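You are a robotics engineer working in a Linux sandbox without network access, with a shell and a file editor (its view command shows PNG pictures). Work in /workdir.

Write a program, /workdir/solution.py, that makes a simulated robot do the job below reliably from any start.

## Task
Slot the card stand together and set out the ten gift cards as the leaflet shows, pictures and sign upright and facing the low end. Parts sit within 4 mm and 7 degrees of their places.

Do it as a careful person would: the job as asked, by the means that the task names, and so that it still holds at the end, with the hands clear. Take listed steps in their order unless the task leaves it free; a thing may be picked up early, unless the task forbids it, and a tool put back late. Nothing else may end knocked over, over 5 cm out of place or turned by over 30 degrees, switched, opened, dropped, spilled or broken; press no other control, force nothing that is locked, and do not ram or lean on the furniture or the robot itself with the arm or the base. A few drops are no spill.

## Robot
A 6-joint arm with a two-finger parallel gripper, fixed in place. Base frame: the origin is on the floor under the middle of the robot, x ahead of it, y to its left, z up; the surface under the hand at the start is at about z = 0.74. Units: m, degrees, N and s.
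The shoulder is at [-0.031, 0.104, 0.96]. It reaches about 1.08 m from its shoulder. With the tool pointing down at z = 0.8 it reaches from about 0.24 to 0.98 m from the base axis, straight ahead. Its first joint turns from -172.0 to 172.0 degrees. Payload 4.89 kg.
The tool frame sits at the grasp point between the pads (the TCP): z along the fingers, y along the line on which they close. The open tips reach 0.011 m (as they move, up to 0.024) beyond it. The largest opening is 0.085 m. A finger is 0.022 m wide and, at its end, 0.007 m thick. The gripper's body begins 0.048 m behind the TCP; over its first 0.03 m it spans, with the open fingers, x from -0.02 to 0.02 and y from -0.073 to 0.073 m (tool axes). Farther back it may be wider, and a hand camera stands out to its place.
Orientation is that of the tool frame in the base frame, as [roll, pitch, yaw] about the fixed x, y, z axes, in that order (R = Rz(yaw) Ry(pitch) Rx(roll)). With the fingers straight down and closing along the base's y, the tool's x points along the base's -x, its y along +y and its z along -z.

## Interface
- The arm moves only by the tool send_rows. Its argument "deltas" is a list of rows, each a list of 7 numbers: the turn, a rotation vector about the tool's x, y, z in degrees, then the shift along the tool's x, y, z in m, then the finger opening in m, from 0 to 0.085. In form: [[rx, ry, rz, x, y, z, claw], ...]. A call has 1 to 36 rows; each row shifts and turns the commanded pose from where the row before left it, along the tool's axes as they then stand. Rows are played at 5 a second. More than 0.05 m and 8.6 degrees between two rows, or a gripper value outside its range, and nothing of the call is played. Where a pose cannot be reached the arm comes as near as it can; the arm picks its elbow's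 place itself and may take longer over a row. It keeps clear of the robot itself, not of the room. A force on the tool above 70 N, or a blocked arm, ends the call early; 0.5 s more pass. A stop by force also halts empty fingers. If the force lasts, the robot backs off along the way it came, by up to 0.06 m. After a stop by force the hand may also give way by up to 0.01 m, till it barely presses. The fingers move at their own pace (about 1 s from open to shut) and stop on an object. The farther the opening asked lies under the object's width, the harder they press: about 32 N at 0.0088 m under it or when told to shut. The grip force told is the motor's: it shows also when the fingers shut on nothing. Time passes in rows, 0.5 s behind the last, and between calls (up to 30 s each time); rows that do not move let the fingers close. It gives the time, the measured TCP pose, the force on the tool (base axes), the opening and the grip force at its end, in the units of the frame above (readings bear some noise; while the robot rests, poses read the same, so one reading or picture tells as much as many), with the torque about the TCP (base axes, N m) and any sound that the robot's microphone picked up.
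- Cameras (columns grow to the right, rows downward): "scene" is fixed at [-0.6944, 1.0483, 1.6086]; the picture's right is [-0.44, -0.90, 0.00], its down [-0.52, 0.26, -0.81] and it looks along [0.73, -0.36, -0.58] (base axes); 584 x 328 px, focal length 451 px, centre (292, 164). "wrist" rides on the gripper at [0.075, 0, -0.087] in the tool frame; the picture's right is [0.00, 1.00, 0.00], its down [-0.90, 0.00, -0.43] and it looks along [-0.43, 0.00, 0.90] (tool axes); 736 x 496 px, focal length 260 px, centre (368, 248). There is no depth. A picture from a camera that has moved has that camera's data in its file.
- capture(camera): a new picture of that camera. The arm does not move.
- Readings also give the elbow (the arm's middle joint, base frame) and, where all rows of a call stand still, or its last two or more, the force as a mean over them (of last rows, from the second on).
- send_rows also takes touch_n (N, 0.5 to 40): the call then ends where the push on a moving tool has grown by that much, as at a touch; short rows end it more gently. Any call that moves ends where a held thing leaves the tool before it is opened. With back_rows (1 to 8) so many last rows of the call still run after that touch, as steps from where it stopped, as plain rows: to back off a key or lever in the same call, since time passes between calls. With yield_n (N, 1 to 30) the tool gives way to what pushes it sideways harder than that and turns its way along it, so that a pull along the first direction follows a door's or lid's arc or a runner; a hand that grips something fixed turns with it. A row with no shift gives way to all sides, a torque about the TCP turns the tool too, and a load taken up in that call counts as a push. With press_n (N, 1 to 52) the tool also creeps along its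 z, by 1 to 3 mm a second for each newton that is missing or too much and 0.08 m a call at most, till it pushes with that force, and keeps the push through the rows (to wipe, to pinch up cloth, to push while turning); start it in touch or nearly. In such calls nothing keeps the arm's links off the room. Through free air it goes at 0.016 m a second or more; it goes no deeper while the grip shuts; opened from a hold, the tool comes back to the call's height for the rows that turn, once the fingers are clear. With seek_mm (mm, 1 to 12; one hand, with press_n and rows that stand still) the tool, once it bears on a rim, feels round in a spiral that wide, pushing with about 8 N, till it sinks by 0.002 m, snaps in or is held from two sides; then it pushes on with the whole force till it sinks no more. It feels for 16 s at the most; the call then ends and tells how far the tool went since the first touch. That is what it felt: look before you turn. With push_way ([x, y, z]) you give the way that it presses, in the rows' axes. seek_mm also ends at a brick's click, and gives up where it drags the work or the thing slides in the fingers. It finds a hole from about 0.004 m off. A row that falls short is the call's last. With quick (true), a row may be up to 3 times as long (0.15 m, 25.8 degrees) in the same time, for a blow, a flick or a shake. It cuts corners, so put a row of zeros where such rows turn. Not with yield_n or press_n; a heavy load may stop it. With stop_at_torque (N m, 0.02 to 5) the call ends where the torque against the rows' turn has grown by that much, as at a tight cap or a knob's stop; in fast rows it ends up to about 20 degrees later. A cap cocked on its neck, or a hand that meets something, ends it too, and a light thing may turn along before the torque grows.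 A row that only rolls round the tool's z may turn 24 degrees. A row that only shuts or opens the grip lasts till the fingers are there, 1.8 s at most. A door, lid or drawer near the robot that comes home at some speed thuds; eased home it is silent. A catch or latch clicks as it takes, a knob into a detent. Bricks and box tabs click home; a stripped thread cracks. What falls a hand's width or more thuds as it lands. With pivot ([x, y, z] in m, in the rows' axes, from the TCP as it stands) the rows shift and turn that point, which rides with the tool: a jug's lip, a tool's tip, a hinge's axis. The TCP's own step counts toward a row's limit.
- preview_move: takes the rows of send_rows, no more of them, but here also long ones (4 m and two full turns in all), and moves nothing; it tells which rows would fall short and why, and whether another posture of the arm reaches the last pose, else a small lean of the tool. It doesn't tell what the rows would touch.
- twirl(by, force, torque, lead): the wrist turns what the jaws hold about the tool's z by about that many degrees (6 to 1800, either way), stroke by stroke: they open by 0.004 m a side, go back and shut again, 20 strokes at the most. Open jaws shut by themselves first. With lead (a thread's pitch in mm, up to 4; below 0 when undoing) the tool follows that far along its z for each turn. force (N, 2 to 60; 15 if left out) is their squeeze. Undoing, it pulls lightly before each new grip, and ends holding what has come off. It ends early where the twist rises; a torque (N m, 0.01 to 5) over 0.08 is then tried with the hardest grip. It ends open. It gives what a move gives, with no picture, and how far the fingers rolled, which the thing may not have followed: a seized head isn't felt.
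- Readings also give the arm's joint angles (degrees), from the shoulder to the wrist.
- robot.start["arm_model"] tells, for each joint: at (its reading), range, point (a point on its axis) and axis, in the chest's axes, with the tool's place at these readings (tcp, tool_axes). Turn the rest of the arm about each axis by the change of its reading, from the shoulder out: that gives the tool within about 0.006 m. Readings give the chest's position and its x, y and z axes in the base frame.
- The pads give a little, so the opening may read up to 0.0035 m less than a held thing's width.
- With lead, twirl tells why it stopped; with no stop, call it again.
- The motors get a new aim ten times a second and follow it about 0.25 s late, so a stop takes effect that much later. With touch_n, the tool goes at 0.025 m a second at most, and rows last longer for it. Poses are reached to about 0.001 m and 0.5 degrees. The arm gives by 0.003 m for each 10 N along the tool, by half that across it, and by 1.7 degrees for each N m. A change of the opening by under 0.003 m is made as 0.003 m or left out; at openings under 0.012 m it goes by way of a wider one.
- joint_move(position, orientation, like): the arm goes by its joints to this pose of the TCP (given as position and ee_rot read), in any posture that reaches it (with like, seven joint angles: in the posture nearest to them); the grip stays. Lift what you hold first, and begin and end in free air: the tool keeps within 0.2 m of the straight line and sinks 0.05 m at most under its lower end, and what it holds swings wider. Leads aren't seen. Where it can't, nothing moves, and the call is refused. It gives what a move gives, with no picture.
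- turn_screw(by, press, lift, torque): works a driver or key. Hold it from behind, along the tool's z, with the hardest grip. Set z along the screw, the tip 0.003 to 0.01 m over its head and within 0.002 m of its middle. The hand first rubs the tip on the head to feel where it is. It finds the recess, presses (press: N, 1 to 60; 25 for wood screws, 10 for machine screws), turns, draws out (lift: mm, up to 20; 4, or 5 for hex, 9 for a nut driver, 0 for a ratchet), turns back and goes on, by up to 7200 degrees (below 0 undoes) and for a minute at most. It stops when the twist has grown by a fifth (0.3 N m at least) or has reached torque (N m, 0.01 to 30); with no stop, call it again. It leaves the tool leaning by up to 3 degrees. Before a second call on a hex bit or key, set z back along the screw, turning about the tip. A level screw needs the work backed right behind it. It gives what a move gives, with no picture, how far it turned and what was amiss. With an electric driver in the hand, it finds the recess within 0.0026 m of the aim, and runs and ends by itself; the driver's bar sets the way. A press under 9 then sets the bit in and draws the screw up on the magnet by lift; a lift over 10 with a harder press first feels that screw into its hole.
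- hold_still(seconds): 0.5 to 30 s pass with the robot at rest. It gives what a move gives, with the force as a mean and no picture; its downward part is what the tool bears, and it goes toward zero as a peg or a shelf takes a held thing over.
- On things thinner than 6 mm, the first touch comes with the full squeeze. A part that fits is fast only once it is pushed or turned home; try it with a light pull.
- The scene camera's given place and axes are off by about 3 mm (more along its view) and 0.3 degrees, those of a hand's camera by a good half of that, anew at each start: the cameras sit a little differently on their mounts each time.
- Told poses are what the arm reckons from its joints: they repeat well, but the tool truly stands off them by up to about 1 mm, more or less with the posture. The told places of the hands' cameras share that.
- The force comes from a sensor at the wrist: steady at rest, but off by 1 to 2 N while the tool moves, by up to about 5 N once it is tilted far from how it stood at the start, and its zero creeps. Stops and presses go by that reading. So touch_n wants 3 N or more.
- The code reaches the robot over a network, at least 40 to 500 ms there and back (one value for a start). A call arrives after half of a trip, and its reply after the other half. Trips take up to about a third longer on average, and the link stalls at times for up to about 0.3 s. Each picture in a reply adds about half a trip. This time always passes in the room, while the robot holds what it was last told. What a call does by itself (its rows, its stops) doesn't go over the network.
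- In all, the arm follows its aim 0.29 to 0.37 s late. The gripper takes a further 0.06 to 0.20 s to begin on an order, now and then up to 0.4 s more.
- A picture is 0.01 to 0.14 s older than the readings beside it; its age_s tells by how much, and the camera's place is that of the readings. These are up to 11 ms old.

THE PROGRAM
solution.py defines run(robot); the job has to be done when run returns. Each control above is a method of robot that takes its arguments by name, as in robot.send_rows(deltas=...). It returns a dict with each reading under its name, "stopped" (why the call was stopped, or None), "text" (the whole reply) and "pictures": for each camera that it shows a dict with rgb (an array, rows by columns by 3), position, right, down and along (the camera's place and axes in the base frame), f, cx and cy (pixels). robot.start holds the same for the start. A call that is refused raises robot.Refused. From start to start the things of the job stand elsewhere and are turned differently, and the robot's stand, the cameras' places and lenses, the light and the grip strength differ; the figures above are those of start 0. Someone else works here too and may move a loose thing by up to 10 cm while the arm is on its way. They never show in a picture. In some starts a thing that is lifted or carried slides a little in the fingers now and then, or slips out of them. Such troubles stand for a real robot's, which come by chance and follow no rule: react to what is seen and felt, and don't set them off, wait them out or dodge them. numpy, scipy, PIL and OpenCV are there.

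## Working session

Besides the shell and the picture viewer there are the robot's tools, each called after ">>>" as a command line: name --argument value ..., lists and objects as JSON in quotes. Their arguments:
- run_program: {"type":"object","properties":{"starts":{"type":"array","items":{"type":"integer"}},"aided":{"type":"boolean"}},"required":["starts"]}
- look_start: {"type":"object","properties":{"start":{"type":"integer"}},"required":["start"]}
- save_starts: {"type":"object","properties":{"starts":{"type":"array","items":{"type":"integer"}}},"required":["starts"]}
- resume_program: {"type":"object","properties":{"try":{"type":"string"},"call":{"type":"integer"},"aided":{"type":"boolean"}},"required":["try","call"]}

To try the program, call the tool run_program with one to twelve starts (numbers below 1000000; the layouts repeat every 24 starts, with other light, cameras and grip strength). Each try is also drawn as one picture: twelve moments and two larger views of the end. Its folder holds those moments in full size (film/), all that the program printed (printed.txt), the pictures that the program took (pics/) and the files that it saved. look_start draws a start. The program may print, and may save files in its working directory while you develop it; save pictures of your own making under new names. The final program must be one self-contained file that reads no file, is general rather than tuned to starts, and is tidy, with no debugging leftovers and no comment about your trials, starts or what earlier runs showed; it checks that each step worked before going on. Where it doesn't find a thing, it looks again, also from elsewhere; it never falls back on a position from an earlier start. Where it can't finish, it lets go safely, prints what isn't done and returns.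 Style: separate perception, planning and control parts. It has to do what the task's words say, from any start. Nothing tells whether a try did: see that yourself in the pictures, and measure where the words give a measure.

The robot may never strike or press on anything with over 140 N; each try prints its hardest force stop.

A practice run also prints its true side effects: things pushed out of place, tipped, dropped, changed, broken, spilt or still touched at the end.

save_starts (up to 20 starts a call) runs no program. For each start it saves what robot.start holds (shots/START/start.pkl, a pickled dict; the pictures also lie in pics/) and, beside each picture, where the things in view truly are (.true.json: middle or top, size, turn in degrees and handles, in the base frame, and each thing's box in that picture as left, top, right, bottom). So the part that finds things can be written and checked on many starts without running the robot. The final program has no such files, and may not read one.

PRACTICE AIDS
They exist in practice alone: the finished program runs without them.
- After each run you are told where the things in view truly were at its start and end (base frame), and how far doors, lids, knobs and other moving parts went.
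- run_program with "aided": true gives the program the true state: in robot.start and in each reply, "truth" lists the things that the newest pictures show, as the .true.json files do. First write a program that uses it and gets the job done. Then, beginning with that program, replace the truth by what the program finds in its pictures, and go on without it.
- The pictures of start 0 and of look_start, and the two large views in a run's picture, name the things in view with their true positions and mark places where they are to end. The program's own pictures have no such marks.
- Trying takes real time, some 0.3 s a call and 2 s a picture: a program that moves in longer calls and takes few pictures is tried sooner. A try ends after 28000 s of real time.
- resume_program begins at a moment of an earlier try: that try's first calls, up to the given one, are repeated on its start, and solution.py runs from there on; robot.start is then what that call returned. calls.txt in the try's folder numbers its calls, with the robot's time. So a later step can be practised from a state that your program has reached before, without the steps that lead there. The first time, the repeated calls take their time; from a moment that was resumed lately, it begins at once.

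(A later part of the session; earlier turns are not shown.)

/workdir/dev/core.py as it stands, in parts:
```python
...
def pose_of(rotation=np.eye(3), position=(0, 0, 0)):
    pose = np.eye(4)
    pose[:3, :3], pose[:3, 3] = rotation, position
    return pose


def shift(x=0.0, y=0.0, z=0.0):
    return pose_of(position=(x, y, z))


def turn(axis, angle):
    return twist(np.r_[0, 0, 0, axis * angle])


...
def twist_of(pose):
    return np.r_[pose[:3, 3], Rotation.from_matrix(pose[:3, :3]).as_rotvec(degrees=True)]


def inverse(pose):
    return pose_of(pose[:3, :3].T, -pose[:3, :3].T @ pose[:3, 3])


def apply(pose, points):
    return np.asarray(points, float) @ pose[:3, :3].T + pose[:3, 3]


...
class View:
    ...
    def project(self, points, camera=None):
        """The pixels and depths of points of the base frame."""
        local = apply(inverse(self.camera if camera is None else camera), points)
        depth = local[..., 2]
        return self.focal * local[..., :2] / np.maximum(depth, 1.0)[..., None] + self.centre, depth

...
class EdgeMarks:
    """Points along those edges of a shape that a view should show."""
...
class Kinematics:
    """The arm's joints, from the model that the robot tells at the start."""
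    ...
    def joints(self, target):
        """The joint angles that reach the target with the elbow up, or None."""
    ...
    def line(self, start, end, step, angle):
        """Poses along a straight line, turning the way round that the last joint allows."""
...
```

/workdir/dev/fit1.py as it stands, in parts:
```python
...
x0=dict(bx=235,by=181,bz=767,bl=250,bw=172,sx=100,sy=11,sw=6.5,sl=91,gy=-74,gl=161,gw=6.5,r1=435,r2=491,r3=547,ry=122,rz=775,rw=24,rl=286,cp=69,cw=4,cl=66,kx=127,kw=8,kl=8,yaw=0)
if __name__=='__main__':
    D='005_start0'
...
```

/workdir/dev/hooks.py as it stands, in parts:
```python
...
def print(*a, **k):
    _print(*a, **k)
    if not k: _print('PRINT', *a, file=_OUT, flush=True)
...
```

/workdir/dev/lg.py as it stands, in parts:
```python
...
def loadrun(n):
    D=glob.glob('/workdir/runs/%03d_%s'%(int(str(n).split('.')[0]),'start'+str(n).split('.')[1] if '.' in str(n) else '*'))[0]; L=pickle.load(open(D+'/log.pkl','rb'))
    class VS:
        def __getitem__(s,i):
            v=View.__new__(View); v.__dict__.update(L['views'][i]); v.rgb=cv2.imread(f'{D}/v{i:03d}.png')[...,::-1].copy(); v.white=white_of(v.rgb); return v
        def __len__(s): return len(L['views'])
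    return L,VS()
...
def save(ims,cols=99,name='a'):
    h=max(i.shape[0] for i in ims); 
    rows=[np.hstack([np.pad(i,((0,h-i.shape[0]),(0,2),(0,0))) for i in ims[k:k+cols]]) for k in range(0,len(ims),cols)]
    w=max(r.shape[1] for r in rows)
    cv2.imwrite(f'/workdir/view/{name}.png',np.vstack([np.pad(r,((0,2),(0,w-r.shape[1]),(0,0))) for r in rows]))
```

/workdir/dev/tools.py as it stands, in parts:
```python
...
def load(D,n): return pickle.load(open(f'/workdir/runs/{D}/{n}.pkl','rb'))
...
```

```bash
cd /workdir && cat dev/tail_slips.py dev/t_drop.py dev/m2.py dev/ov.py && ls runs runs/017_start2 runs/017_start2/film | head -150 && cat runs/017_start2/printed.txt | tail -20
```

```text
def _build(self):
    self.find_kit(); self.list_parts(); self.survey_cards(); self.survey_rails()
    order = self.parts[:2] + self.parts[15:] + self.parts[5:11]
    for part in order:
        note(f'== {part.name} call {ncall()}')
        home = shift(*part.pose[:3, 3]) @ turn(Z, heading(part.pose))
        part.seat = lambda home=home: home
        part.aside = 75.0 if part.aside else 0.0
        try:
            self.pick(part)
            home = shift(*part.pose[:3, 3]) @ turn(Z, heading(part.pose)) @ shift(z=-part.rim - 10)
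            away = self.kit @ shift(0, -40, 60) @ turn(Z, wrap(heading(home) - heading(self.kit)))
            self.travel(away @ inverse(self.grip))
            self.check_grip(self.arm.look())
            self.carry(part, home)
            part.offsets = part.offsets[:5]
            self.insert(part, home)
            self.arm.grip(part.width + 8); self.held = None
            self.arm.move(self.arm.aim @ self.grip @ shift(z=part.hover) @ inverse(self.grip), step=8)
            part.pose = home
        except Setback as e:
            print(part.name, e); self.arm.look(); self.arm.look_from_afar(); self.held = None
            self.arm.move(raised(self.arm.aim, 40))
            part.pose = home
Builder.build = _build
_cg = Builder.check_grip
def _cg2(self, view):
    g = self.grip; _cg(self, view); self.grip = g
Builder.check_grip = _cg2
from lg import *
import re
for s in sys.argv[2:]:
    run=sys.argv[1]+'.'+s
    L,V=loadrun(run); D=glob.glob('/workdir/runs/%03d_start%s'%(int(sys.argv[1]),s))[0]
    kit=L['fits'][0]['pose']
    print('##',run)
    name=None; out=[]
    for l in open(D+'/notes.txt'):
        if l.startswith('=='): name=l[3:].split(' call')[0]; out.append('\n  '+name[:10].ljust(10))
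        if 'truth-belief' in l:
            m=re.search(r'\[(.*)\] yaw (\S+) tilt (\S+) believed (\S+)',l); d=np.array(m[1].split(),float)
            out.append(' |%5.1f%5.1f%5.1f t%s/%.0f'%(*d,m[3],float(m[4])))
        if 'held thing left' in l and 'CALL' in l:
            k=int(l.split()[1])-1; n,a,o=L['calls'][k]
            prev=[c for c in L['calls'][:k] if 'position' in c[2]][-1][2]
            out.append(' DROP row %s from %s at %s %s'%(re.search(r'row (\d+)',l)[1],apply(inverse(kit),np.array(prev['position'])*1000).round(),apply(inverse(kit),np.array(o['position'])*1000).round(),'thud' if 'thud' in l else ''))
    print(''.join(out))
import cv2,numpy as np,sys,glob
D=glob.glob(f"/workdir/runs/{sys.argv[1]}*")[0]; names=sys.argv[2].split(','); cols=int(sys.argv[3]) if len(sys.argv)>3 else 2
sc=float(sys.argv[4]) if len(sys.argv)>4 else 1
ims=[]
for n in names:
    im=cv2.imread(f'{D}/v{int(n):03d}.png'); im=cv2.resize(im,(736,496)) if im.shape[0]!=496 else im
    if sc!=1: im=cv2.resize(im,None,fx=sc,fy=sc,interpolation=cv2.INTER_AREA if sc<1 else cv2.INTER_CUBIC)
    cv2.putText(im,n,(5,25),0,0.8,(0,0,255),2); ims.append(im)
while len(ims)%cols: ims.append(ims[0]*0)
cv2.imwrite('/workdir/view/m.png',np.vstack([np.hstack(ims[i:i+cols]) for i in range(0,len(ims),cols)]))
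"""ov.py RUN fit,fit,.. [cols] : overlays of logged fits"""
from lg import *
L,V=loadrun(sys.argv[1]); ims=[]
for i in map(int,sys.argv[2].split(',')):
    f=L['fits'][i]; sh=globals().get(f['shape']) or RAILS[f['shape']]
    for vi in f['views']:
        im=overlay(V[vi],sh,f['pose'],f['solids'],size=(int(sys.argv[4]) if len(sys.argv)>4 else 360,640)); cv2.putText(im,f'#{i} v{vi}',(3,18),0,0.6,(0,255,255),2); ims.append(im)
save(ims,int(sys.argv[3]) if len(sys.argv)>3 else 4)
runs:
002_start1
004_start0
005_start0
006_start6
007_start6
008_start6
009_start6
010_start6
011_start6
012_start6
013_start6
014_start6
015_start6
016_start0
016_start1
016_start2
016_start3
017_start0
017_start1
017_start2
017_start4
017_start5
017_start7
017_start8
017_start9

runs/017_start2:
calls.txt
film
film.png
log.pkl
notes.txt
pics
printed.txt
solution.py
v000.png
v001.png
v002.png
v003.png
v004.png
v005.png
v006.png
v007.png
v008.png
v009.png
v010.png
v011.png
v012.png
v013.png
v014.png
v015.png
v016.png
v017.png
v018.png
v019.png
v020.png
v021.png
v022.png
v023.png
v024.png
v025.png
v026.png
v027.png
v028.png
v029.png
v030.png
v031.png
v032.png
v033.png
v034.png
v035.png
v036.png
v037.png
v038.png
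v039.png
v040.png
v041.png
v042.png
v043.png
v044.png
v045.png
v046.png
v047.png
v048.png
v049.png
v050.png
v051.png

runs/017_start2/film:
00_0s.png
01_33s.png
02_58s.png
03_88s.png
04_114s.png
05_147s.png
06_178s.png
07_213s.png
08_255s.png
09_317s.png
10_399s.png
11_482s.png
sign the arm was stopped: stopped in row 29: the arm was blocked (forearm on something outside); the commanded pose is now the measured one
red card the arm was stopped: stopped in row 9: the held thing left the tool; the commanded pose is now the measured one
calls 219 views 52 real 629
```

View /workdir/start0/pics/000_scene.png

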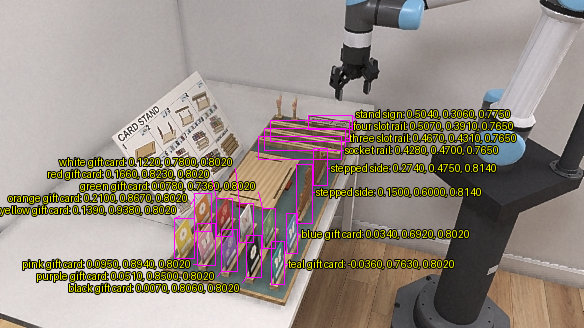

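```bash
cd /workdir/dev && python3 t_drop.py 17 0 1 2 4 5 7 8 9; for s in 0 1 2 4 8 9; do echo "-- $s"; grep -n -A3 "held thing" ../runs/017_start$s/notes.txt | grep -v "^--" | cut -c1-200 | head -20; done
```

```text
## 17.0

  left side  |  1.7 -1.1 -8.8 t5/0 | -0.4 -0.8 -9.2 t5/0 | -0.3 -0.7 -9.9 t5/0
  right side |  0.6  1.3 -0.3 t0/0 |  0.7  0.9 -0.5 t0/0 |  1.1  0.6 -0.7 t0/0
  left butte
  right butt
  sign      
  red card   | -0.8 -1.1 -0.4 t6/6 | -0.9 -0.5 -0.7 t0/0 | -0.7 -0.5 -3.8 t2/2
  black card | -0.1 -0.8 -0.8 t6/6 | -1.1 -0.1 -0.5 t0/0 | -0.7 -0.3 -1.0 t2/2
  white card | -1.0 -0.9 -1.3 t6/6 | -1.1 -0.6 -0.6 t0/0 | -0.9 -0.4 -3.2 t2/2
  blue card  | -0.1 -0.5 -0.6 t6/6 | -0.4 -0.8 -0.9 t0/0 | -0.6 -0.7 -0.8 t2/2
  purple car DROP row 6 from [-335.  -50.   86.] at [-335.  -47.  108.] 
  orange car DROP row 7 from [-229.   74.   86.] at [-229.   77.  108.] 
## 17.1

  left side  | -0.7 -0.9  0.4 t0/0 | -1.1 -0.6 -0.0 t0/0 | -0.7 -0.4  0.4 t0/0
  right side |  0.6  0.5  0.5 t0/0 |  0.4  0.3  0.1 t0/0 |  1.6 -0.1  0.5 t0/0
  left butte
  right butt
  sign      
  red card   | -1.1 -0.5  0.5 t5/5 | -0.9 -0.2  0.3 t0/0 | -1.8 -0.2  1.1 t2/2
  black card | -0.7 -0.0  1.3 t6/6 | -1.0  0.2  0.5 t0/0 | -1.2 -0.2  0.9 t1/1
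  white card | -1.2 -0.6  1.0 t6/6 | -0.9  0.5  0.6 t0/0 | -1.2 -0.1  1.0 t2/2
  blue card  | -0.8  0.4 -9.3 t5/6 | -0.7  0.2 -9.0 t0/0 | -0.8  0.1 -8.5 t1/2
  purple car DROP row 7 from [-337.  -50.   85.] at [-336.  -47.  108.] 
  orange car | -0.8 -0.0  0.6 t6/6 | -0.4 -0.1  0.8 t0/0 | -0.4 -0.2  0.6 t1/2
## 17.2

  left side  |  0.5  0.7 -0.1 t0/0 | -0.2  0.7  0.2 t0/0 |  0.1  1.0  0.5 t0/0
  right side | -0.0  0.2  0.2 t0/0 | -0.0  0.3  0.9 t0/0 |  0.1 -0.5  0.3 t0/0
  left butte
  right butt
  sign      
  red card   | -0.1  0.1  1.1 t5/5 |  0.0  0.6  0.5 t0/0 DROP row 9 from [ -1. -40. 158.] at [-191.   -0.  120.] 
  black card | -0.0  0.7  1.2 t5/5 |  0.3  0.2  0.6 t0/0 | -0.3 -0.2  0.1 t2/2
  white card | -0.7  0.1  0.2 t6/6 | -0.6  0.5  0.4 t0/0 | -1.0  0.2  1.2 t2/2
  blue card  |  0.1  0.1 -0.3 t6/6 | -0.6  0.7 -0.2 t1/0 | -0.2 -0.2  0.1 t2/2
  purple car | -0.1  0.2  0.3 t6/6 | -0.1  0.8  0.2 t0/0 |  0.2  0.8  1.1 t2/2
  orange car | -0.4  0.6  0.3 t6/6 | -0.5  0.3 -6.0 t0/0 | -0.6  0.4 -6.1 t2/2
## 17.4

  left side  |  0.3  1.0 -0.1 t0/0 |  0.3  0.3 -0.3 t0/0 |  0.7  0.5 -0.4 t0/0
  right side | -0.4 -0.3  0.6 t0/1 | -0.2 -0.7 -0.1 t0/0 | -0.2 -0.3  0.5 t0/0
  left butte
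  right butt
  sign      
  red card   |  0.9 -0.3  0.6 t5/4 |  0.2 -0.0  0.5 t0/0 |  0.1  0.2  0.6 t2/2
  black card | -0.7  0.1 -0.1 t5/5 | -0.6 -0.2  0.3 t0/0 DROP row 19 from [ -2. -41. 159.] at [-335. -118.  118.] 
  white card |  0.5  0.6  0.1 t6/6 | -0.2  0.1  0.1 t0/0 |  0.6  0.3  1.1 t2/2
  blue card  |  0.8  0.1 -0.0 t6/6 |  0.1  0.3  0.5 t0/0 |  0.4 -0.4  0.2 t2/2
  purple car | -0.1  0.5  0.2 t6/6 |  0.2  0.6  0.6 t0/0 |  0.8  0.4  0.9 t1/1
  orange car |  0.9  0.3  0.3 t6/6 |  1.0  0.7  0.5 t0/0 |  0.9 -0.2 -1.5 t2/2
## 17.5

  left side  | -1.1 -0.4  0.2 t0/0 | -0.6  0.1 -0.0 t0/0 | -0.7  0.3 -0.5 t0/0
  right side |  0.5 -0.1  0.0 t0/0 |  0.4  0.1  0.5 t0/0 |  0.3 -0.3  0.5 t0/0
  left butte
  right butt
  sign      
  red card   | -0.1 -0.3 -0.6 t5/5 |  0.2 -0.2 -0.0 t0/0 | -0.1 -0.5 -0.1 t2/2
  black card |  0.5 -0.6 -0.2 t5/5 |  0.2 -0.3 -0.4 t0/0 | -0.1 -0.1 -0.6 t2/2
  white card | -0.5 -0.7 -0.6 t6/6 | -0.7 -0.3 -0.7 t0/0 | -0.3 -0.1 -0.9 t2/2
  blue card  | -0.0 -0.3 -0.2 t6/6 | -0.3  0.2 -0.8 t0/0 |  0.2 -0.0 -0.4 t2/2
  purple car |  0.1 -0.0 -0.0 t6/6 |  0.2 -0.2 -0.2 t0/0 |  0.1 -0.2  0.1 t2/2
  orange car |  0.3 -0.6 -0.6 t6/6 |  0.3 -0.3  0.2 t0/0 |  0.3  0.1 -0.5 t2/2
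## 17.7

  left side  | -0.5  0.6 -0.2 t0/0 | -0.5 -0.1  0.2 t0/0 | -0.8  0.0  0.2 t0/0
  right side |  1.0  0.8 -0.2 t0/0 |  1.0 -0.3  0.1 t0/0 |  1.0  0.3  0.5 t0/0
  left butte
  right butt
  sign      
  red card   | -1.4 -0.6 -0.3 t6/6 | -1.2  0.5  0.4 t0/0 | -1.7 -0.1  0.7 t2/2
  black card | -1.4 -0.1  0.4 t6/6 | -1.4  0.4  0.7 t0/0 | -1.0 -0.2  0.1 t1/2
  white card | -1.0  0.1  0.1 t6/6 | -1.4 -0.1 -0.1 t1/0 | -1.2 -0.2 -0.3 t2/2
  blue card  | -1.6 -0.5 -0.1 t6/6 | -0.9 -0.1 -0.1 t0/0 | -1.5  0.1 -0.5 t2/2
  purple car | -1.3 -0.1 -0.1 t6/6 | -1.6  0.6  0.6 t0/0 | -1.3  0.3 -0.2 t2/2
  orange car | -0.9 -0.7  0.4 t6/6 | -0.8 -0.8  0.6 t0/0 | -1.1 -0.9  0.3 t2/2
## 17.8

  left side  |  1.1  0.1 -2.8 t0/0 |  0.6 -0.4 -2.0 t0/0 |  1.2 -0.3 -1.9 t0/0
  right side | -1.1 -0.3 -1.7 t0/1 |  0.7 -0.1 -3.5 t4/0 |  0.6 -0.2 -2.7 t4/0
  left butte
  right butt
  sign      
  red card   |  1.6 -0.2 -1.8 t5/5 |  1.6  0.1 -1.8 t0/0 |  1.0 -0.1 -2.3 t2/2
  black card |  0.8  0.5 -2.2 t6/6 |  1.4  0.3 -2.0 t0/0 |  0.9  0.3 -2.7 t2/2
  white card |  0.6 -0.1 -2.5 t6/6 |  1.4 -0.2 -2.0 t0/0 |  0.6 -0.1 -2.0 t2/2
  blue card  |  1.0  0.6 -2.1 t6/6 |  0.7 -0.5 -1.9 t0/0 |  0.7  0.0 -2.6 t2/2
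  purple car |  0.8  0.1 -1.9 t6/6 |  1.2 -0.1 -1.4 t0/0 |  1.0  0.4 -2.6 t2/2
  orange car |  0.3  0.2 -2.3 t6/6 |  0.8 -0.4 -1.6 t0/0 |  0.0 -0.1 -1.4 t2/2
## 17.9

  left side  |  0.4  0.8 -0.2 t0/0 |  0.3  0.6 -0.1 t0/0 |  0.5  1.1  0.3 t0/0
  right side |  0.1 -1.0  0.9 t0/0 |  0.1 -1.4  1.1 t0/0 |  0.6 -1.3  0.8 t0/0
  left butte
  right butt
  sign      
  red card   | -0.2  1.2  0.6 t5/5 DROP row 6 from [-234.   15.  109.] at [-129.   -9.  130.] 
  black card | -0.7  0.7  0.7 t5/5 | -0.2  1.3  1.2 t0/0 | -0.9  1.2  1.5 t2/2
  white card | -0.1  1.1  1.0 t6/6 | -0.2  1.0  0.6 t0/0 | -0.4  0.7  0.9 t2/2
  blue card  | -0.6  1.1  0.9 t6/6 |  0.2  1.0  1.0 t0/0 | -1.1  1.5  0.6 t1/1
  purple car | -0.7  0.6  0.9 t6/6 | -0.2  0.4  0.9 t0/0 DROP row 17 from [  1. -38. 156.] at [-334.  -53.  110.] 
  orange car | -0.3  1.3  1.3 t6/6 |  0.1  1.0  0.6 t0/0 | -0.5  0.8  0.9 t1/2
-- 0
172:   CALL 211 stopped: stopped in row 6: the held thing left the tool; the commanded pose is now the measured one []
173:PRINT purple card the arm was stopped: stopped in row 6: the held thing left the tool; the commanded pose is now the measured one
174-== orange card call 214
175-      fit#47 CARD v[46] d=[ 0.32  0.11  0.05 -5.91  0.06  0.12] sup=0.79 [(37, 38), (2, 2), (50, 63)]
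176-grasp [  6.22   0.    96.21 178.46   0.   -23.49] 20.2
178:   CALL 220 stopped: stopped in row 7: the held thing left the tool; the commanded pose is now the measured one []
179:PRINT orange card the arm was stopped: stopped in row 7: the held thing left the tool; the commanded pose is now the measured one
180-PRINT calls 223 views 49 real 718
-- 1
150:   CALL 194 stopped: stopped in row 7: the held thing left the tool; the commanded pose is now the measured one []
151:PRINT purple card the arm was stopped: stopped in row 7: the held thing left the tool; the commanded pose is now the measured one
152-== orange card call 197
153-      fit#48 CARD v[46] d=[-0.15  0.07 -0.01 -5.94 -0.09  0.01] sup=0.71 [(40, 40), (2, 2), (45, 63)]
154-grasp [  6.22   0.    96.21 178.46   0.   -23.49] 20.2
-- 2
83:   CALL 107 stopped: stopped in row 9: the held thing left the tool; the commanded pose is now the measured one []
84:PRINT red card the arm was stopped: stopped in row 9: the held thing left the tool; the commanded pose is now the measured one
85-== black card call 110
86-      fit#34 CARD v[32] d=[-0.14 -0.23 -0.15 -4.54  0.04 -0.05] sup=0.61 [(33, 38), (2, 2), (35, 57)]
87-grasp [  0.     0.    97.03 180.     0.     0.  ] 20.2
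-- 4
98:   CALL 127 stopped: stopped in row 19: the held thing left the tool; the commanded pose is now the measured one []
99:PRINT black card the arm was stopped: stopped in row 19: the held thing left the tool; the commanded pose is now the measured one
100-== white card call 130
101-      fit#38 CARD v[36] d=[ 0.21  0.14  0.07 -5.76  0.09  0.27] sup=0.61 [(38, 38), (2, 2), (35, 57)]
102-grasp [  0.     0.    97.03 180.     0.     0.  ] 20.2
-- 8
-- 9
80:   CALL 104 stopped: stopped in row 6: the held thing left the tool; the commanded pose is now the measured one []
81:PRINT red card the arm was stopped: stopped in row 6: the held thing left the tool; the commanded pose is now the measured one
82-== black card call 107
83-      fit#33 CARD v[31] d=[ 0.29  0.2  -0.19 -5.02 -0.13  0.03] sup=0.61 [(36, 38), (1, 2), (36, 59)]
84-grasp [  0.     0.    97.03 180.     0.     0.  ] 20.2
138:   CALL 180 stopped: stopped in row 17: the held thing left the tool; the commanded pose is now the measured one []
139:PRINT purple card the arm was stopped: stopped in row 17: the held thing left the tool; the commanded pose is now the measured one
140-== orange card call 183
141-      fit#48 CARD v[48] d=[ 0.02 -0.13 -0.05 -6.07  0.12 -0.01] sup=0.88 [(38, 38), (2, 2), (50, 57)]
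142-grasp [  0.     0.    97.03 180.     0.     0.  ] 20.2
```

```bash
cd /workdir/dev && grep -n "v\[" ../runs/017_start2/notes.txt | sed -n 28,40p | cut -c1-120; python3 - <<'E'
from lg import *
for r in ('17.2','17.9'):
    L,V=loadrun(r)
    print(r,[(v['index'],v['call'],v['tool'] is None) for v in L['views'] if v['tool'] is None])
E
```

```text
60:      fit#27 TOPPER v[21] d=[-0.22 -0.36  0.19 -0.22 -0.23 -0.01] sup=0.78 [(19, 20), (0, 0), (51, 65)]
63:      fit#28 TOPPER v[22] d=[-0.17  0.16  0.03  0.06  0.09 -0.04] sup=0.88 [(9, 10), (0, 2), (28, 32)]
64:      fit#29 TOPPER v[23] d=[-0.2   0.15  0.03  0.06  0.08 -0.04] sup=0.90 [(9, 10), (0, 2), (30, 32)]
65:      fit#30 TOPPER v[24] d=[-0.04  0.06  0.03  0.    0.05 -0.01] sup=0.84 [(9, 10), (0, 2), (27, 32)]
76:      fit#31 CARD v[27] d=[-0.56 -0.44 -0.04 -5.24  0.13  0.11] sup=0.84 [(38, 38), (2, 2), (48, 57)]
79:      fit#32 CARD v[28] d=[-0.18  0.42  0.    0.15 -0.06 -0.33] sup=0.74 [(23, 27), (2, 2), (37, 50)]
81:      fit#33 CARD v[29] d=[-0.07  0.02  0.04 -0.   -0.11 -0.17] sup=1.00 [(27, 27), (2, 2), (50, 50)]
86:      fit#34 CARD v[32] d=[-0.14 -0.23 -0.15 -4.54  0.04 -0.05] sup=0.61 [(33, 38), (2, 2), (35, 57)]
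89:      fit#35 CARD v[33] d=[ 0.02 -1.05  0.03 -0.63  0.02  0.07] sup=0.52 [(14, 27), (1, 2), (35, 52)]
91:      fit#36 CARD v[34] d=[-0.02 -0.03  0.01 -0.02 -0.01 -0.21] sup=0.89 [(24, 27), (1, 2), (52, 52)]
93:      fit#37 CARD v[35] d=[-0.15 -1.73  0.05 -1.09  0.09 -0.06] sup=0.38 [(20, 27), (1, 2), (20, 52)]
102:      fit#38 CARD v[36] d=[-0.04 -0.39 -0.09 -5.76  0.14  0.21] sup=0.67 [(38, 38), (2, 2), (38, 57)]
105:      fit#39 CARD v[37] d=[-0.39 -0.14  0.08 -0.03 -0.   -0.14] sup=1.00 [(27, 27), (1, 2), (52, 52)]
17.2 [(0, 0, True), (26, 96, True), (31, 109, True)]
17.9 [(0, 0, True), (26, 95, True), (30, 106, True), (47, 182, True)]
```

```bash
cd /workdir/dev && python3 - <<'E'
import cv2,numpy as np
def im(s,i):
    a=cv2.imread(f'../runs/017_start{s}/v{i:03d}.png'); return cv2.resize(a,(736,496)) if a.shape[0]!=496 else a
cv2.imwrite('../view/m.png',np.vstack([np.hstack([im(2,30),im(2,32)]),np.hstack([im(9,29),im(9,31)]),np.hstack([im(9,46),im(9,6)])]))
E
```

```text
(no output)
```

View /workdir/view/m.png

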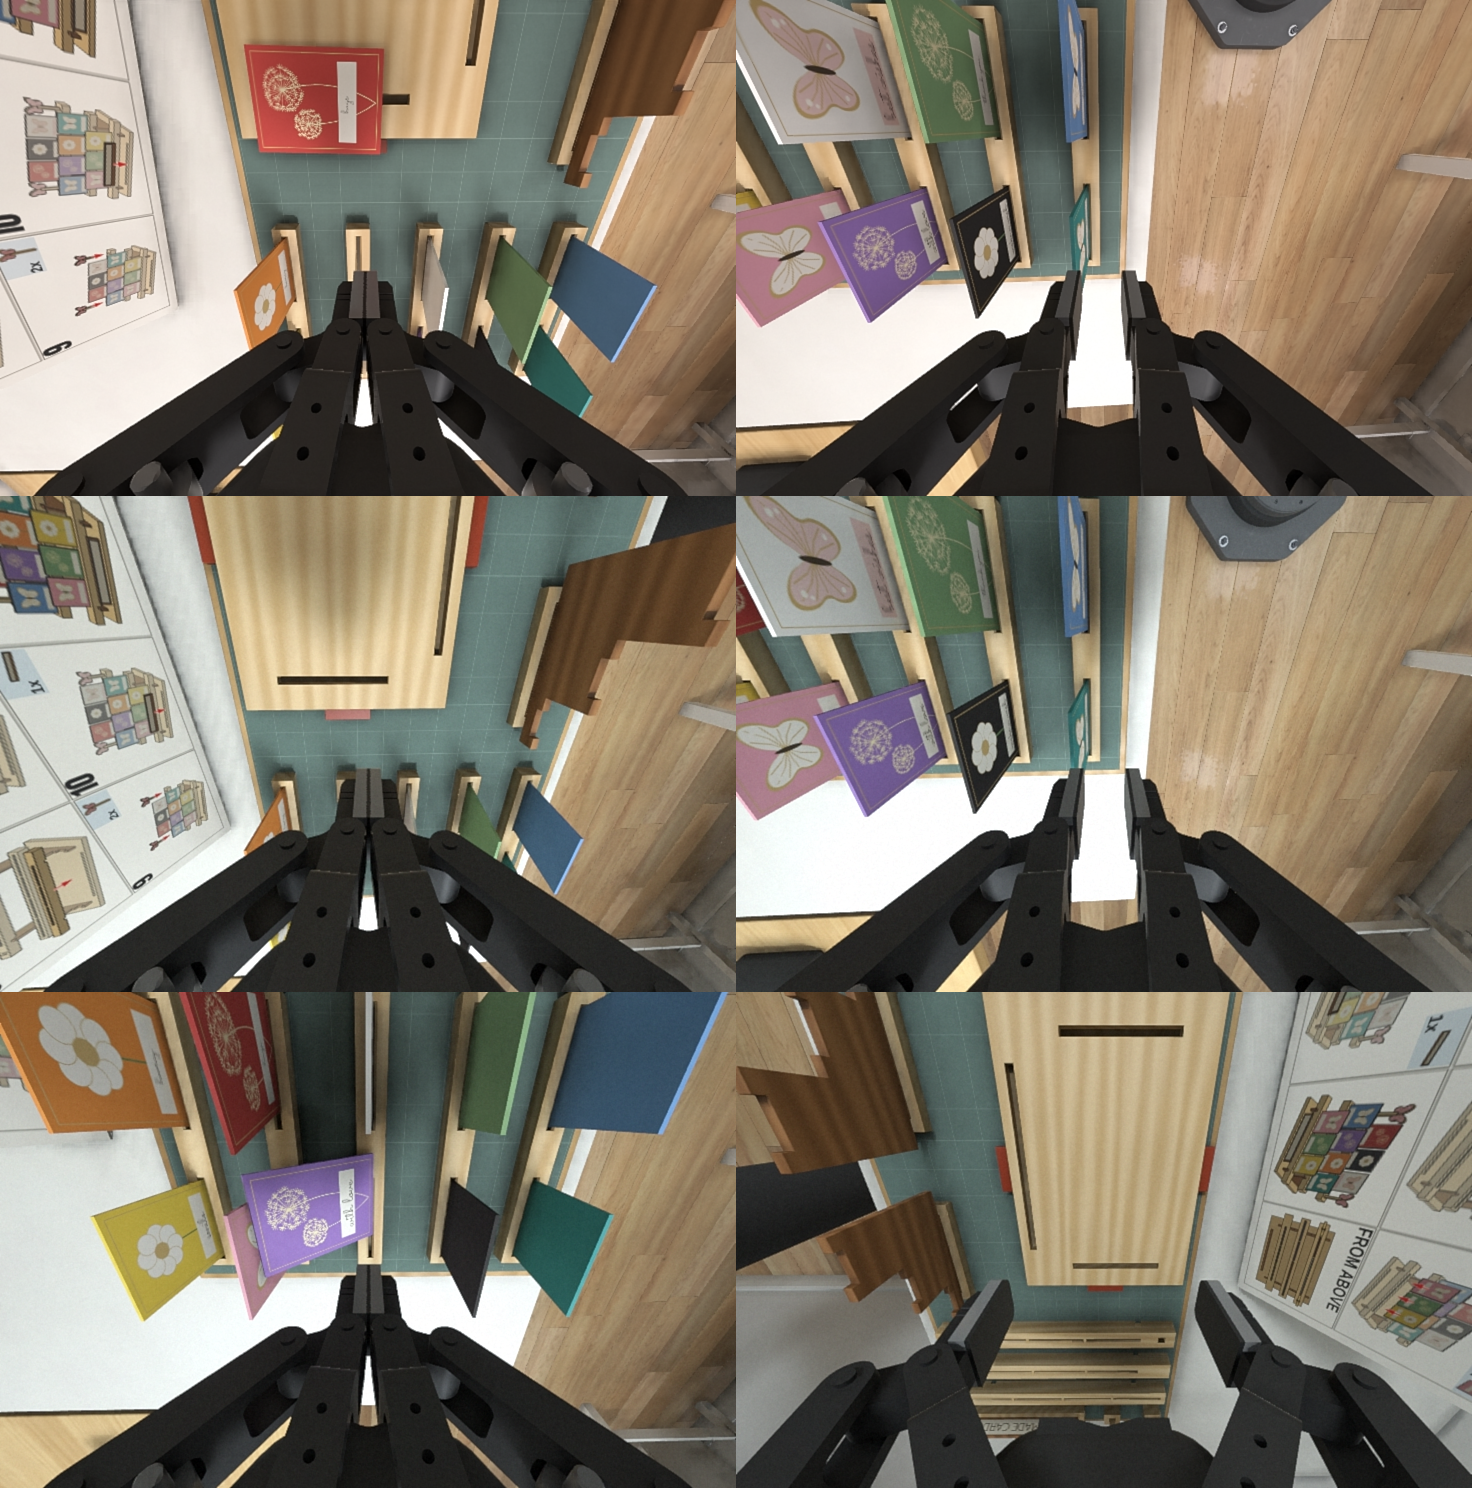

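```bash
cd /workdir/dev && cat > t_inhand.py <<'E'
from lg import *
import re
def cases(run):
    L,V=loadrun(run); D=glob.glob('/workdir/runs/%03d_start%s'%(int(run.split('.')[0]),run.split('.')[1]))[0]
    last=None
    for l in open(D+'/notes.txt'):
        if l.startswith('=='): name=l[3:].split(' call')[0]
        m=re.search(r'fit#(\d+)',l)
        if m: last=int(m[1])
        if 'truth-belief' in l:
            d=np.array(re.search(r'\[(.*)\]',l)[1].split(),float); f=L['fits'][last]
            yield name,V[f['views'][0]],f,d
if __name__=='__main__':
    ims=[]
    for run,names in (('17.0',('red','white')),('17.1',('blue','black')),('17.2',('orange','purple'))):
        for name,v,f,d in cases(run):
            if name.split()[0] in names:
                im=cv2.resize(v.rgb[150:300,348:388,::-1],None,fx=4,fy=4,interpolation=cv2.INTER_CUBIC)
                cv2.putText(im,'%.1f'%d[2],(2,20),0,.7,(0,0,255),2)
                for p in ((32,0,0),(32,0,89),(-32,0,0),(-32,0,89)):
                    q=(v.project(apply(f['guess'],p))[0]-(348,150)+.5)*4
                    cv2.line(im,(0,int(q[1])),(40,int(q[1])),(0,255,255),1)
                ims.append(im)
    save(ims,9)
E
python3 t_inhand.py
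```

```text
(no output)
```

View /workdir/view/a.png

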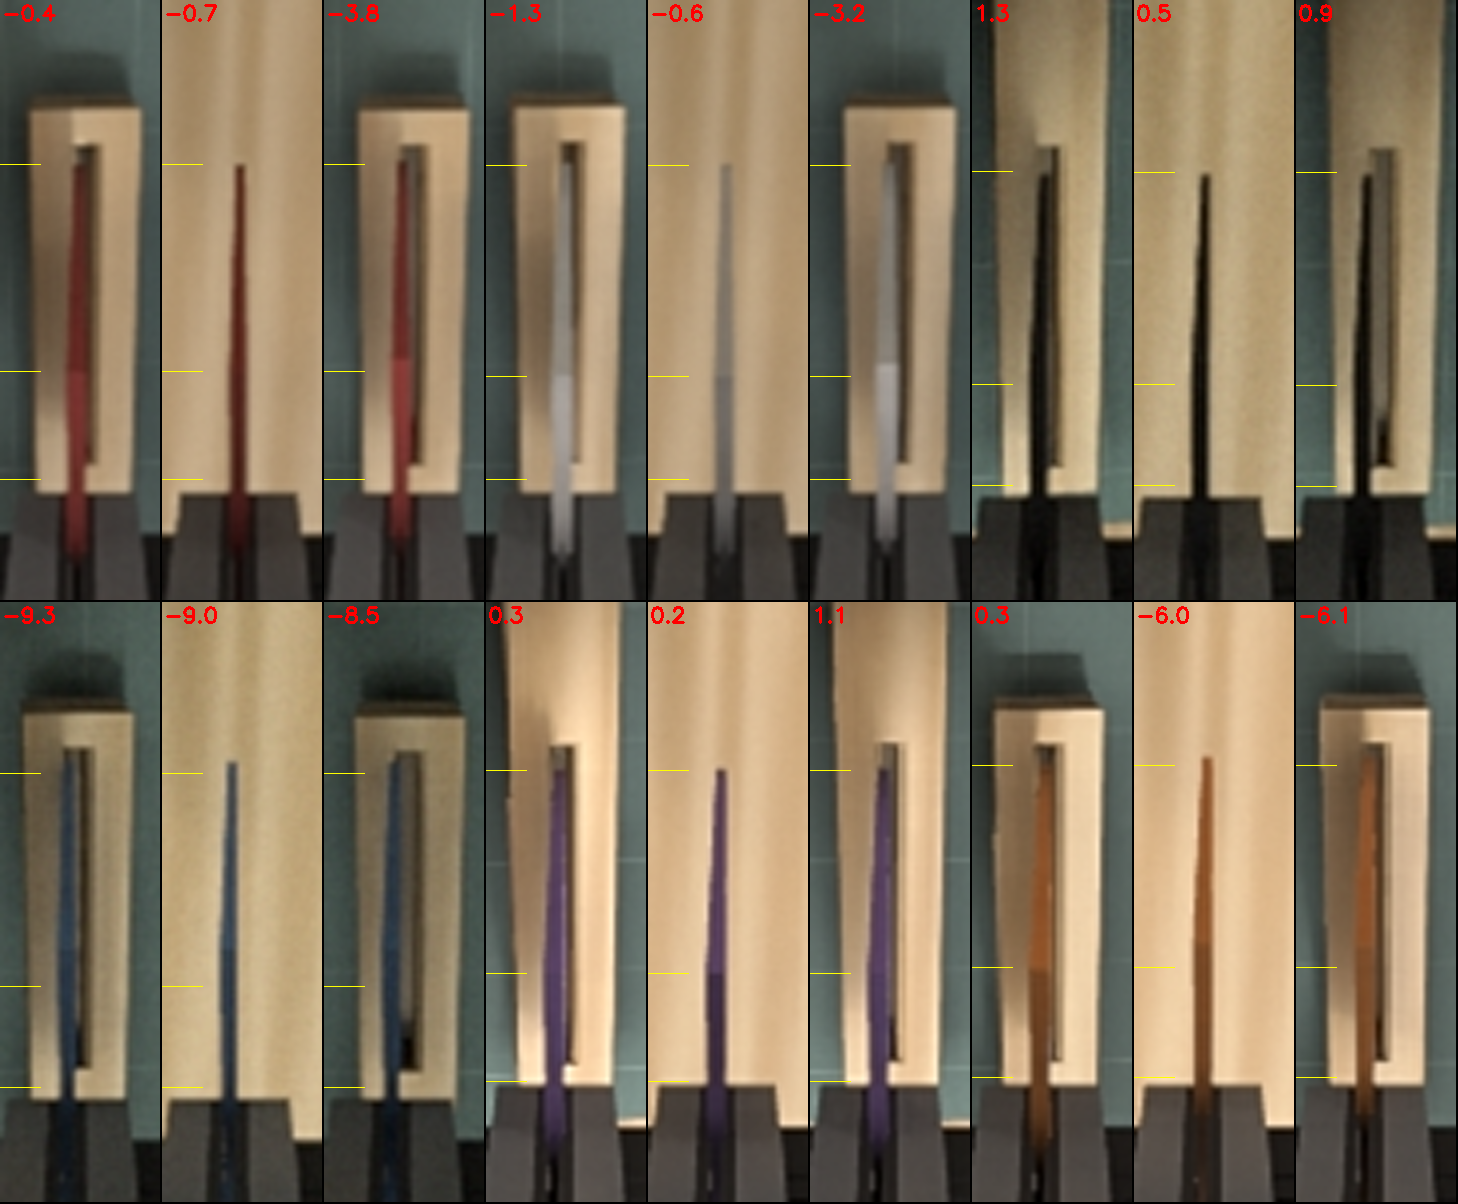

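```bash
cd /workdir/dev && python3 - <<'E'
from lg import *
import json
st=pickle.load(open('../shots/0/start.pkl','rb'))
print({k:np.round(v,3).tolist() for k,v in st['arm_model'].items()})
for s in (1,2,7,9):
    L,V=loadrun('17.%d'%s); kit=L['fits'][0]['pose']
    st=pickle.load(open('../shots/%d/start.pkl'%s,'rb')); K=Kinematics(st)
    for n,a,o in L['calls']:
        if o.get('stopped') and 'forearm' in o['stopped']:
            P=pose_of(Rotation.from_euler('xyz',o['ee_rot'],degrees=True).as_matrix(),np.array(o['position'])*1000)
            ang=np.delete(np.array(o['joint angles']),2)
            pose=np.eye(4); pts=[]
            for axis,point,angle in zip(K.axes,K.points,ang-K.at):
                pts.append(apply(pose,point)); pose=pose@shift(*point)@turn(axis,angle)@shift(*-point)
            print(s,'kit',twist_of(kit)[[0,1,2,5]],'tcp in kit',apply(inverse(kit),P[:3,3]),'z axis',kit[:3,:3].T@P[:3,2],ang, K.joints(P))
            print(apply(inverse(kit),np.array(pts)))
for s in range(24):
    t=json.load(open(glob.glob('../shots/%d/pics/*scene*.true.json'%s)[0])); t=t['things'] if isinstance(t,dict) else t
    st=pickle.load(open('../shots/%d/start.pkl'%s,'rb'))
    sg=[x for x in t if 'sign' in x['name']]
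    print(s,[ (x['centre'],x['yaw']) for x in sg], st['chest position'][2], end=' | ')
E
```

```text
Traceback (most recent call last):
  File "<stdin>", line 4, in <module>
numpy._core._exceptions._UFuncOutputCastingError: Cannot cast ufunc 'multiply' output from dtype('float64') to dtype('bool') with casting rule 'same_kind'
```

```bash
cd /workdir/dev && python3 - <<'E'
from lg import *
import json
st=pickle.load(open('../shots/0/start.pkl','rb'))
print(st['arm_model'])
for s in (1,2,7,9):
    L,V=loadrun('17.%d'%s); kit=L['fits'][0]['pose']
    st=pickle.load(open('../shots/%d/start.pkl'%s,'rb')); K=Kinematics(st)
    for n,a,o in L['calls']:
        if o.get('stopped') and 'forearm' in o['stopped']:
            P=pose_of(Rotation.from_euler('xyz',o['ee_rot'],degrees=True).as_matrix(),np.array(o['position'])*1000)
            ang=np.delete(np.array(o['joint angles']),2)
            pose=np.eye(4); pts=[]
            for axis,point,angle in zip(K.axes,K.points,ang-K.at):
                pts.append(apply(pose,point)); pose=pose@shift(*point)@turn(axis,angle)@shift(*-point)
            print(s,'kit',twist_of(kit)[[0,1,2,5]],'tcp in kit',apply(inverse(kit),P[:3,3]),'z axis',kit[:3,:3].T@P[:3,2],ang, K.joints(P))
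            print(apply(inverse(kit),np.array(pts)).round().tolist())
for s in range(24):
    t=json.load(open(glob.glob('../shots/%d/pics/*scene*.true.json'%s)[0])); t=t['things'] if isinstance(t,dict) else t
    st=pickle.load(open('../shots/%d/start.pkl'%s,'rb'))
    sg=[x for x in t if 'sign' in x['name']]
    print(s,[ (x['centre'][:2],x['yaw']) for x in sg], st['chest position'][2], end=' | ')
E
```

```text
{'at': [41.36, -7.99, 0.0, 116.89, 108.85, 89.97, 41.4], 'range': [[-170.0, 170.0], [-95.0, 112.0], [0.0, 0.0], [2.0, 164.0], [-66.0, 273.0], [-170.0, 170.0], [-175.0, 175.0]], 'point': [[0.06, 0.0, 0.0], [-0.0312, 0.1036, 0.0], [-0.0312, 0.1036, 0.0], [0.0111, -0.0338, 0.4209], [0.2894, 0.2113, 0.2939], [0.2055, 0.3066, 0.2939], [0.2805, 0.3727, 0.1938]], 'axis': [[0.0, 0.0, 1.0], [-0.6608, 0.7506, 0.0], [0.0, 0.0, 0.0], [-0.6608, 0.7506, 0.0], [0.6608, -0.7506, 0.0], [-0.7506, -0.6608, 0.0009], [-0.001, -0.0002, -1.0]], 'slides': [False, False, False, False, False, False, False], 'tcp': [0.2803, 0.3726, 0.0517], 'tool_axes': [[-1.0, 0.0008, 0.001], [0.0008, 1.0, -0.0002], [-0.001, -0.0002, -1.0]]}
1 kit [400.68 652.16 768.91 -45.02] tcp in kit [390.27 -83.65  91.35] z axis [-0.4  -0.24 -0.88] [12.8 39.6 76.2 90.6 77.5 24.8] [12.76 39.62 76.2  90.65 77.61 24.74]
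[[220.0, -702.0, 191.0], [104.0, -629.0, 191.0], [359.0, -469.0, 519.0], [547.0, -170.0, 348.0], [439.0, -103.0, 348.0], [447.0, -50.0, 217.0]]
2 kit [363.64 616.33 766.59 -44.86] tcp in kit [393.29 -89.22  92.77] z axis [-0.43 -0.21 -0.88] [ 9.2 33.1 87.8 95.3 76.8 25.5] [ 9.17 33.05 87.81 95.27 76.76 25.53]
[[220.0, -651.0, 193.0], [108.0, -570.0, 193.0], [350.0, -459.0, 549.0], [548.0, -187.0, 348.0], [445.0, -112.0, 348.0], [455.0, -60.0, 217.0]]
7 kit [437.13 618.6  763.47 -45.18] tcp in kit [393.92 -92.46  95.61] z axis [-0.44 -0.2  -0.88] [ 7.9 40.9 74.3 89.5 76.5 26.3] [ 7.89 40.92 74.26 89.52 76.49 26.36]
[[173.0, -704.0, 197.0], [63.0, -621.0, 197.0], [335.0, -477.0, 518.0], [548.0, -193.0, 351.0], [446.0, -117.0, 351.0], [456.0, -65.0, 220.0]]
9 kit [396.05 581.07 767.41 -45.1 ] tcp in kit [396.99 -94.46  89.61] z axis [-0.48 -0.15 -0.86] [ 3.6 34.4 86.4 94.4 74.7 28.2] [ 3.6  34.34 86.39 94.43 74.63 28.23]
[[174.0, -648.0, 192.0], [71.0, -557.0, 192.0], [328.0, -463.0, 543.0], [550.0, -210.0, 342.0], [454.0, -126.0, 342.0], [465.0, -74.0, 212.0]]
0 [([0.504, 0.306], -135.0)] 0.96 | 1 [([0.575, 0.306], -135.0)] 0.9601 | 2 [([0.54, 0.271], -135.0)] 0.96 | 3 [([0.646, 0.306], -135.0)] 0.9601 | 4 [([0.573, -0.04], -180.0)] 0.9598 | 5 [([0.469, 0.342], -135.0)] 0.9602 | 6 [([0.54, 0.271], -135.0)] 0.96 | 7 [([0.61, 0.271], -135.0)] 0.9602 | 8 [([0.469, 0.342], -135.0)] 0.9602 | 9 [([0.575, 0.235], -135.0)] 0.9599 | 10 [([0.504, 0.306], -135.0)] 0.9601 | 11 [([0.54, 0.342], -135.0)] 0.9601 | 12 [([0.646, 0.306], -135.0)] 0.9598 | 13 [([0.469, 0.342], -135.0)] 0.9599 | 14 [([0.54, 0.342], -135.0)] 0.96 | 15 [([0.54, 0.342], -135.0)] 0.9601 | 16 [([0.469, 0.271], -135.0)] 0.9599 | 17 [([0.523, -0.04], -180.0)] 0.9601 | 18 [([0.469, 0.342], -135.0)] 0.9603 | 19 [([0.523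, -0.09], -180.0)] 0.9599 | 20 [([0.573, -0.04], -180.0)] 0.96 | 21 [([0.469, 0.342], -135.0)] 0.9601 | 22 [([0.469, 0.271], -135.0)] 0.9599 | 23 [([0.504, 0.306], -135.0)] 0.9599 | 
```

```bash
cd /workdir/dev && cat > t_inhand2.py <<'E'
from t_inhand import *
import core
ims=[]
for run,names in (('17.0',('left side','right side','left butterfly')),('17.8',('right side','right butterfly'))):
    L,V=loadrun(run)
    for f in L['fits']:
        if f['shape'] in ('SIDE','TOPPER') and 'pivot' in f['k']:
            v=V[f['views'][0]]
            im=cv2.convertScaleAbs(cv2.resize(v.rgb[40:300,343:393,::-1],None,fx=3,fy=3,interpolation=cv2.INTER_CUBIC),alpha=1.4)
            sh=globals()[f['shape']]
            m=EdgeMarks(v,sh,f['guess'],[],3.0)
            for p,a in zip(m.pixels,m.axis):
                if a==1:
                    q=(p-(343,40)+.5)*3; cv2.line(im,(0,int(q[1])),(30,int(q[1])),(0,255,255),1)
            ims.append(im)
save(ims[:9]+ims[15:21]+ims[-3:],9)
E
python3 t_inhand2.py
```

```text
(no output)
```

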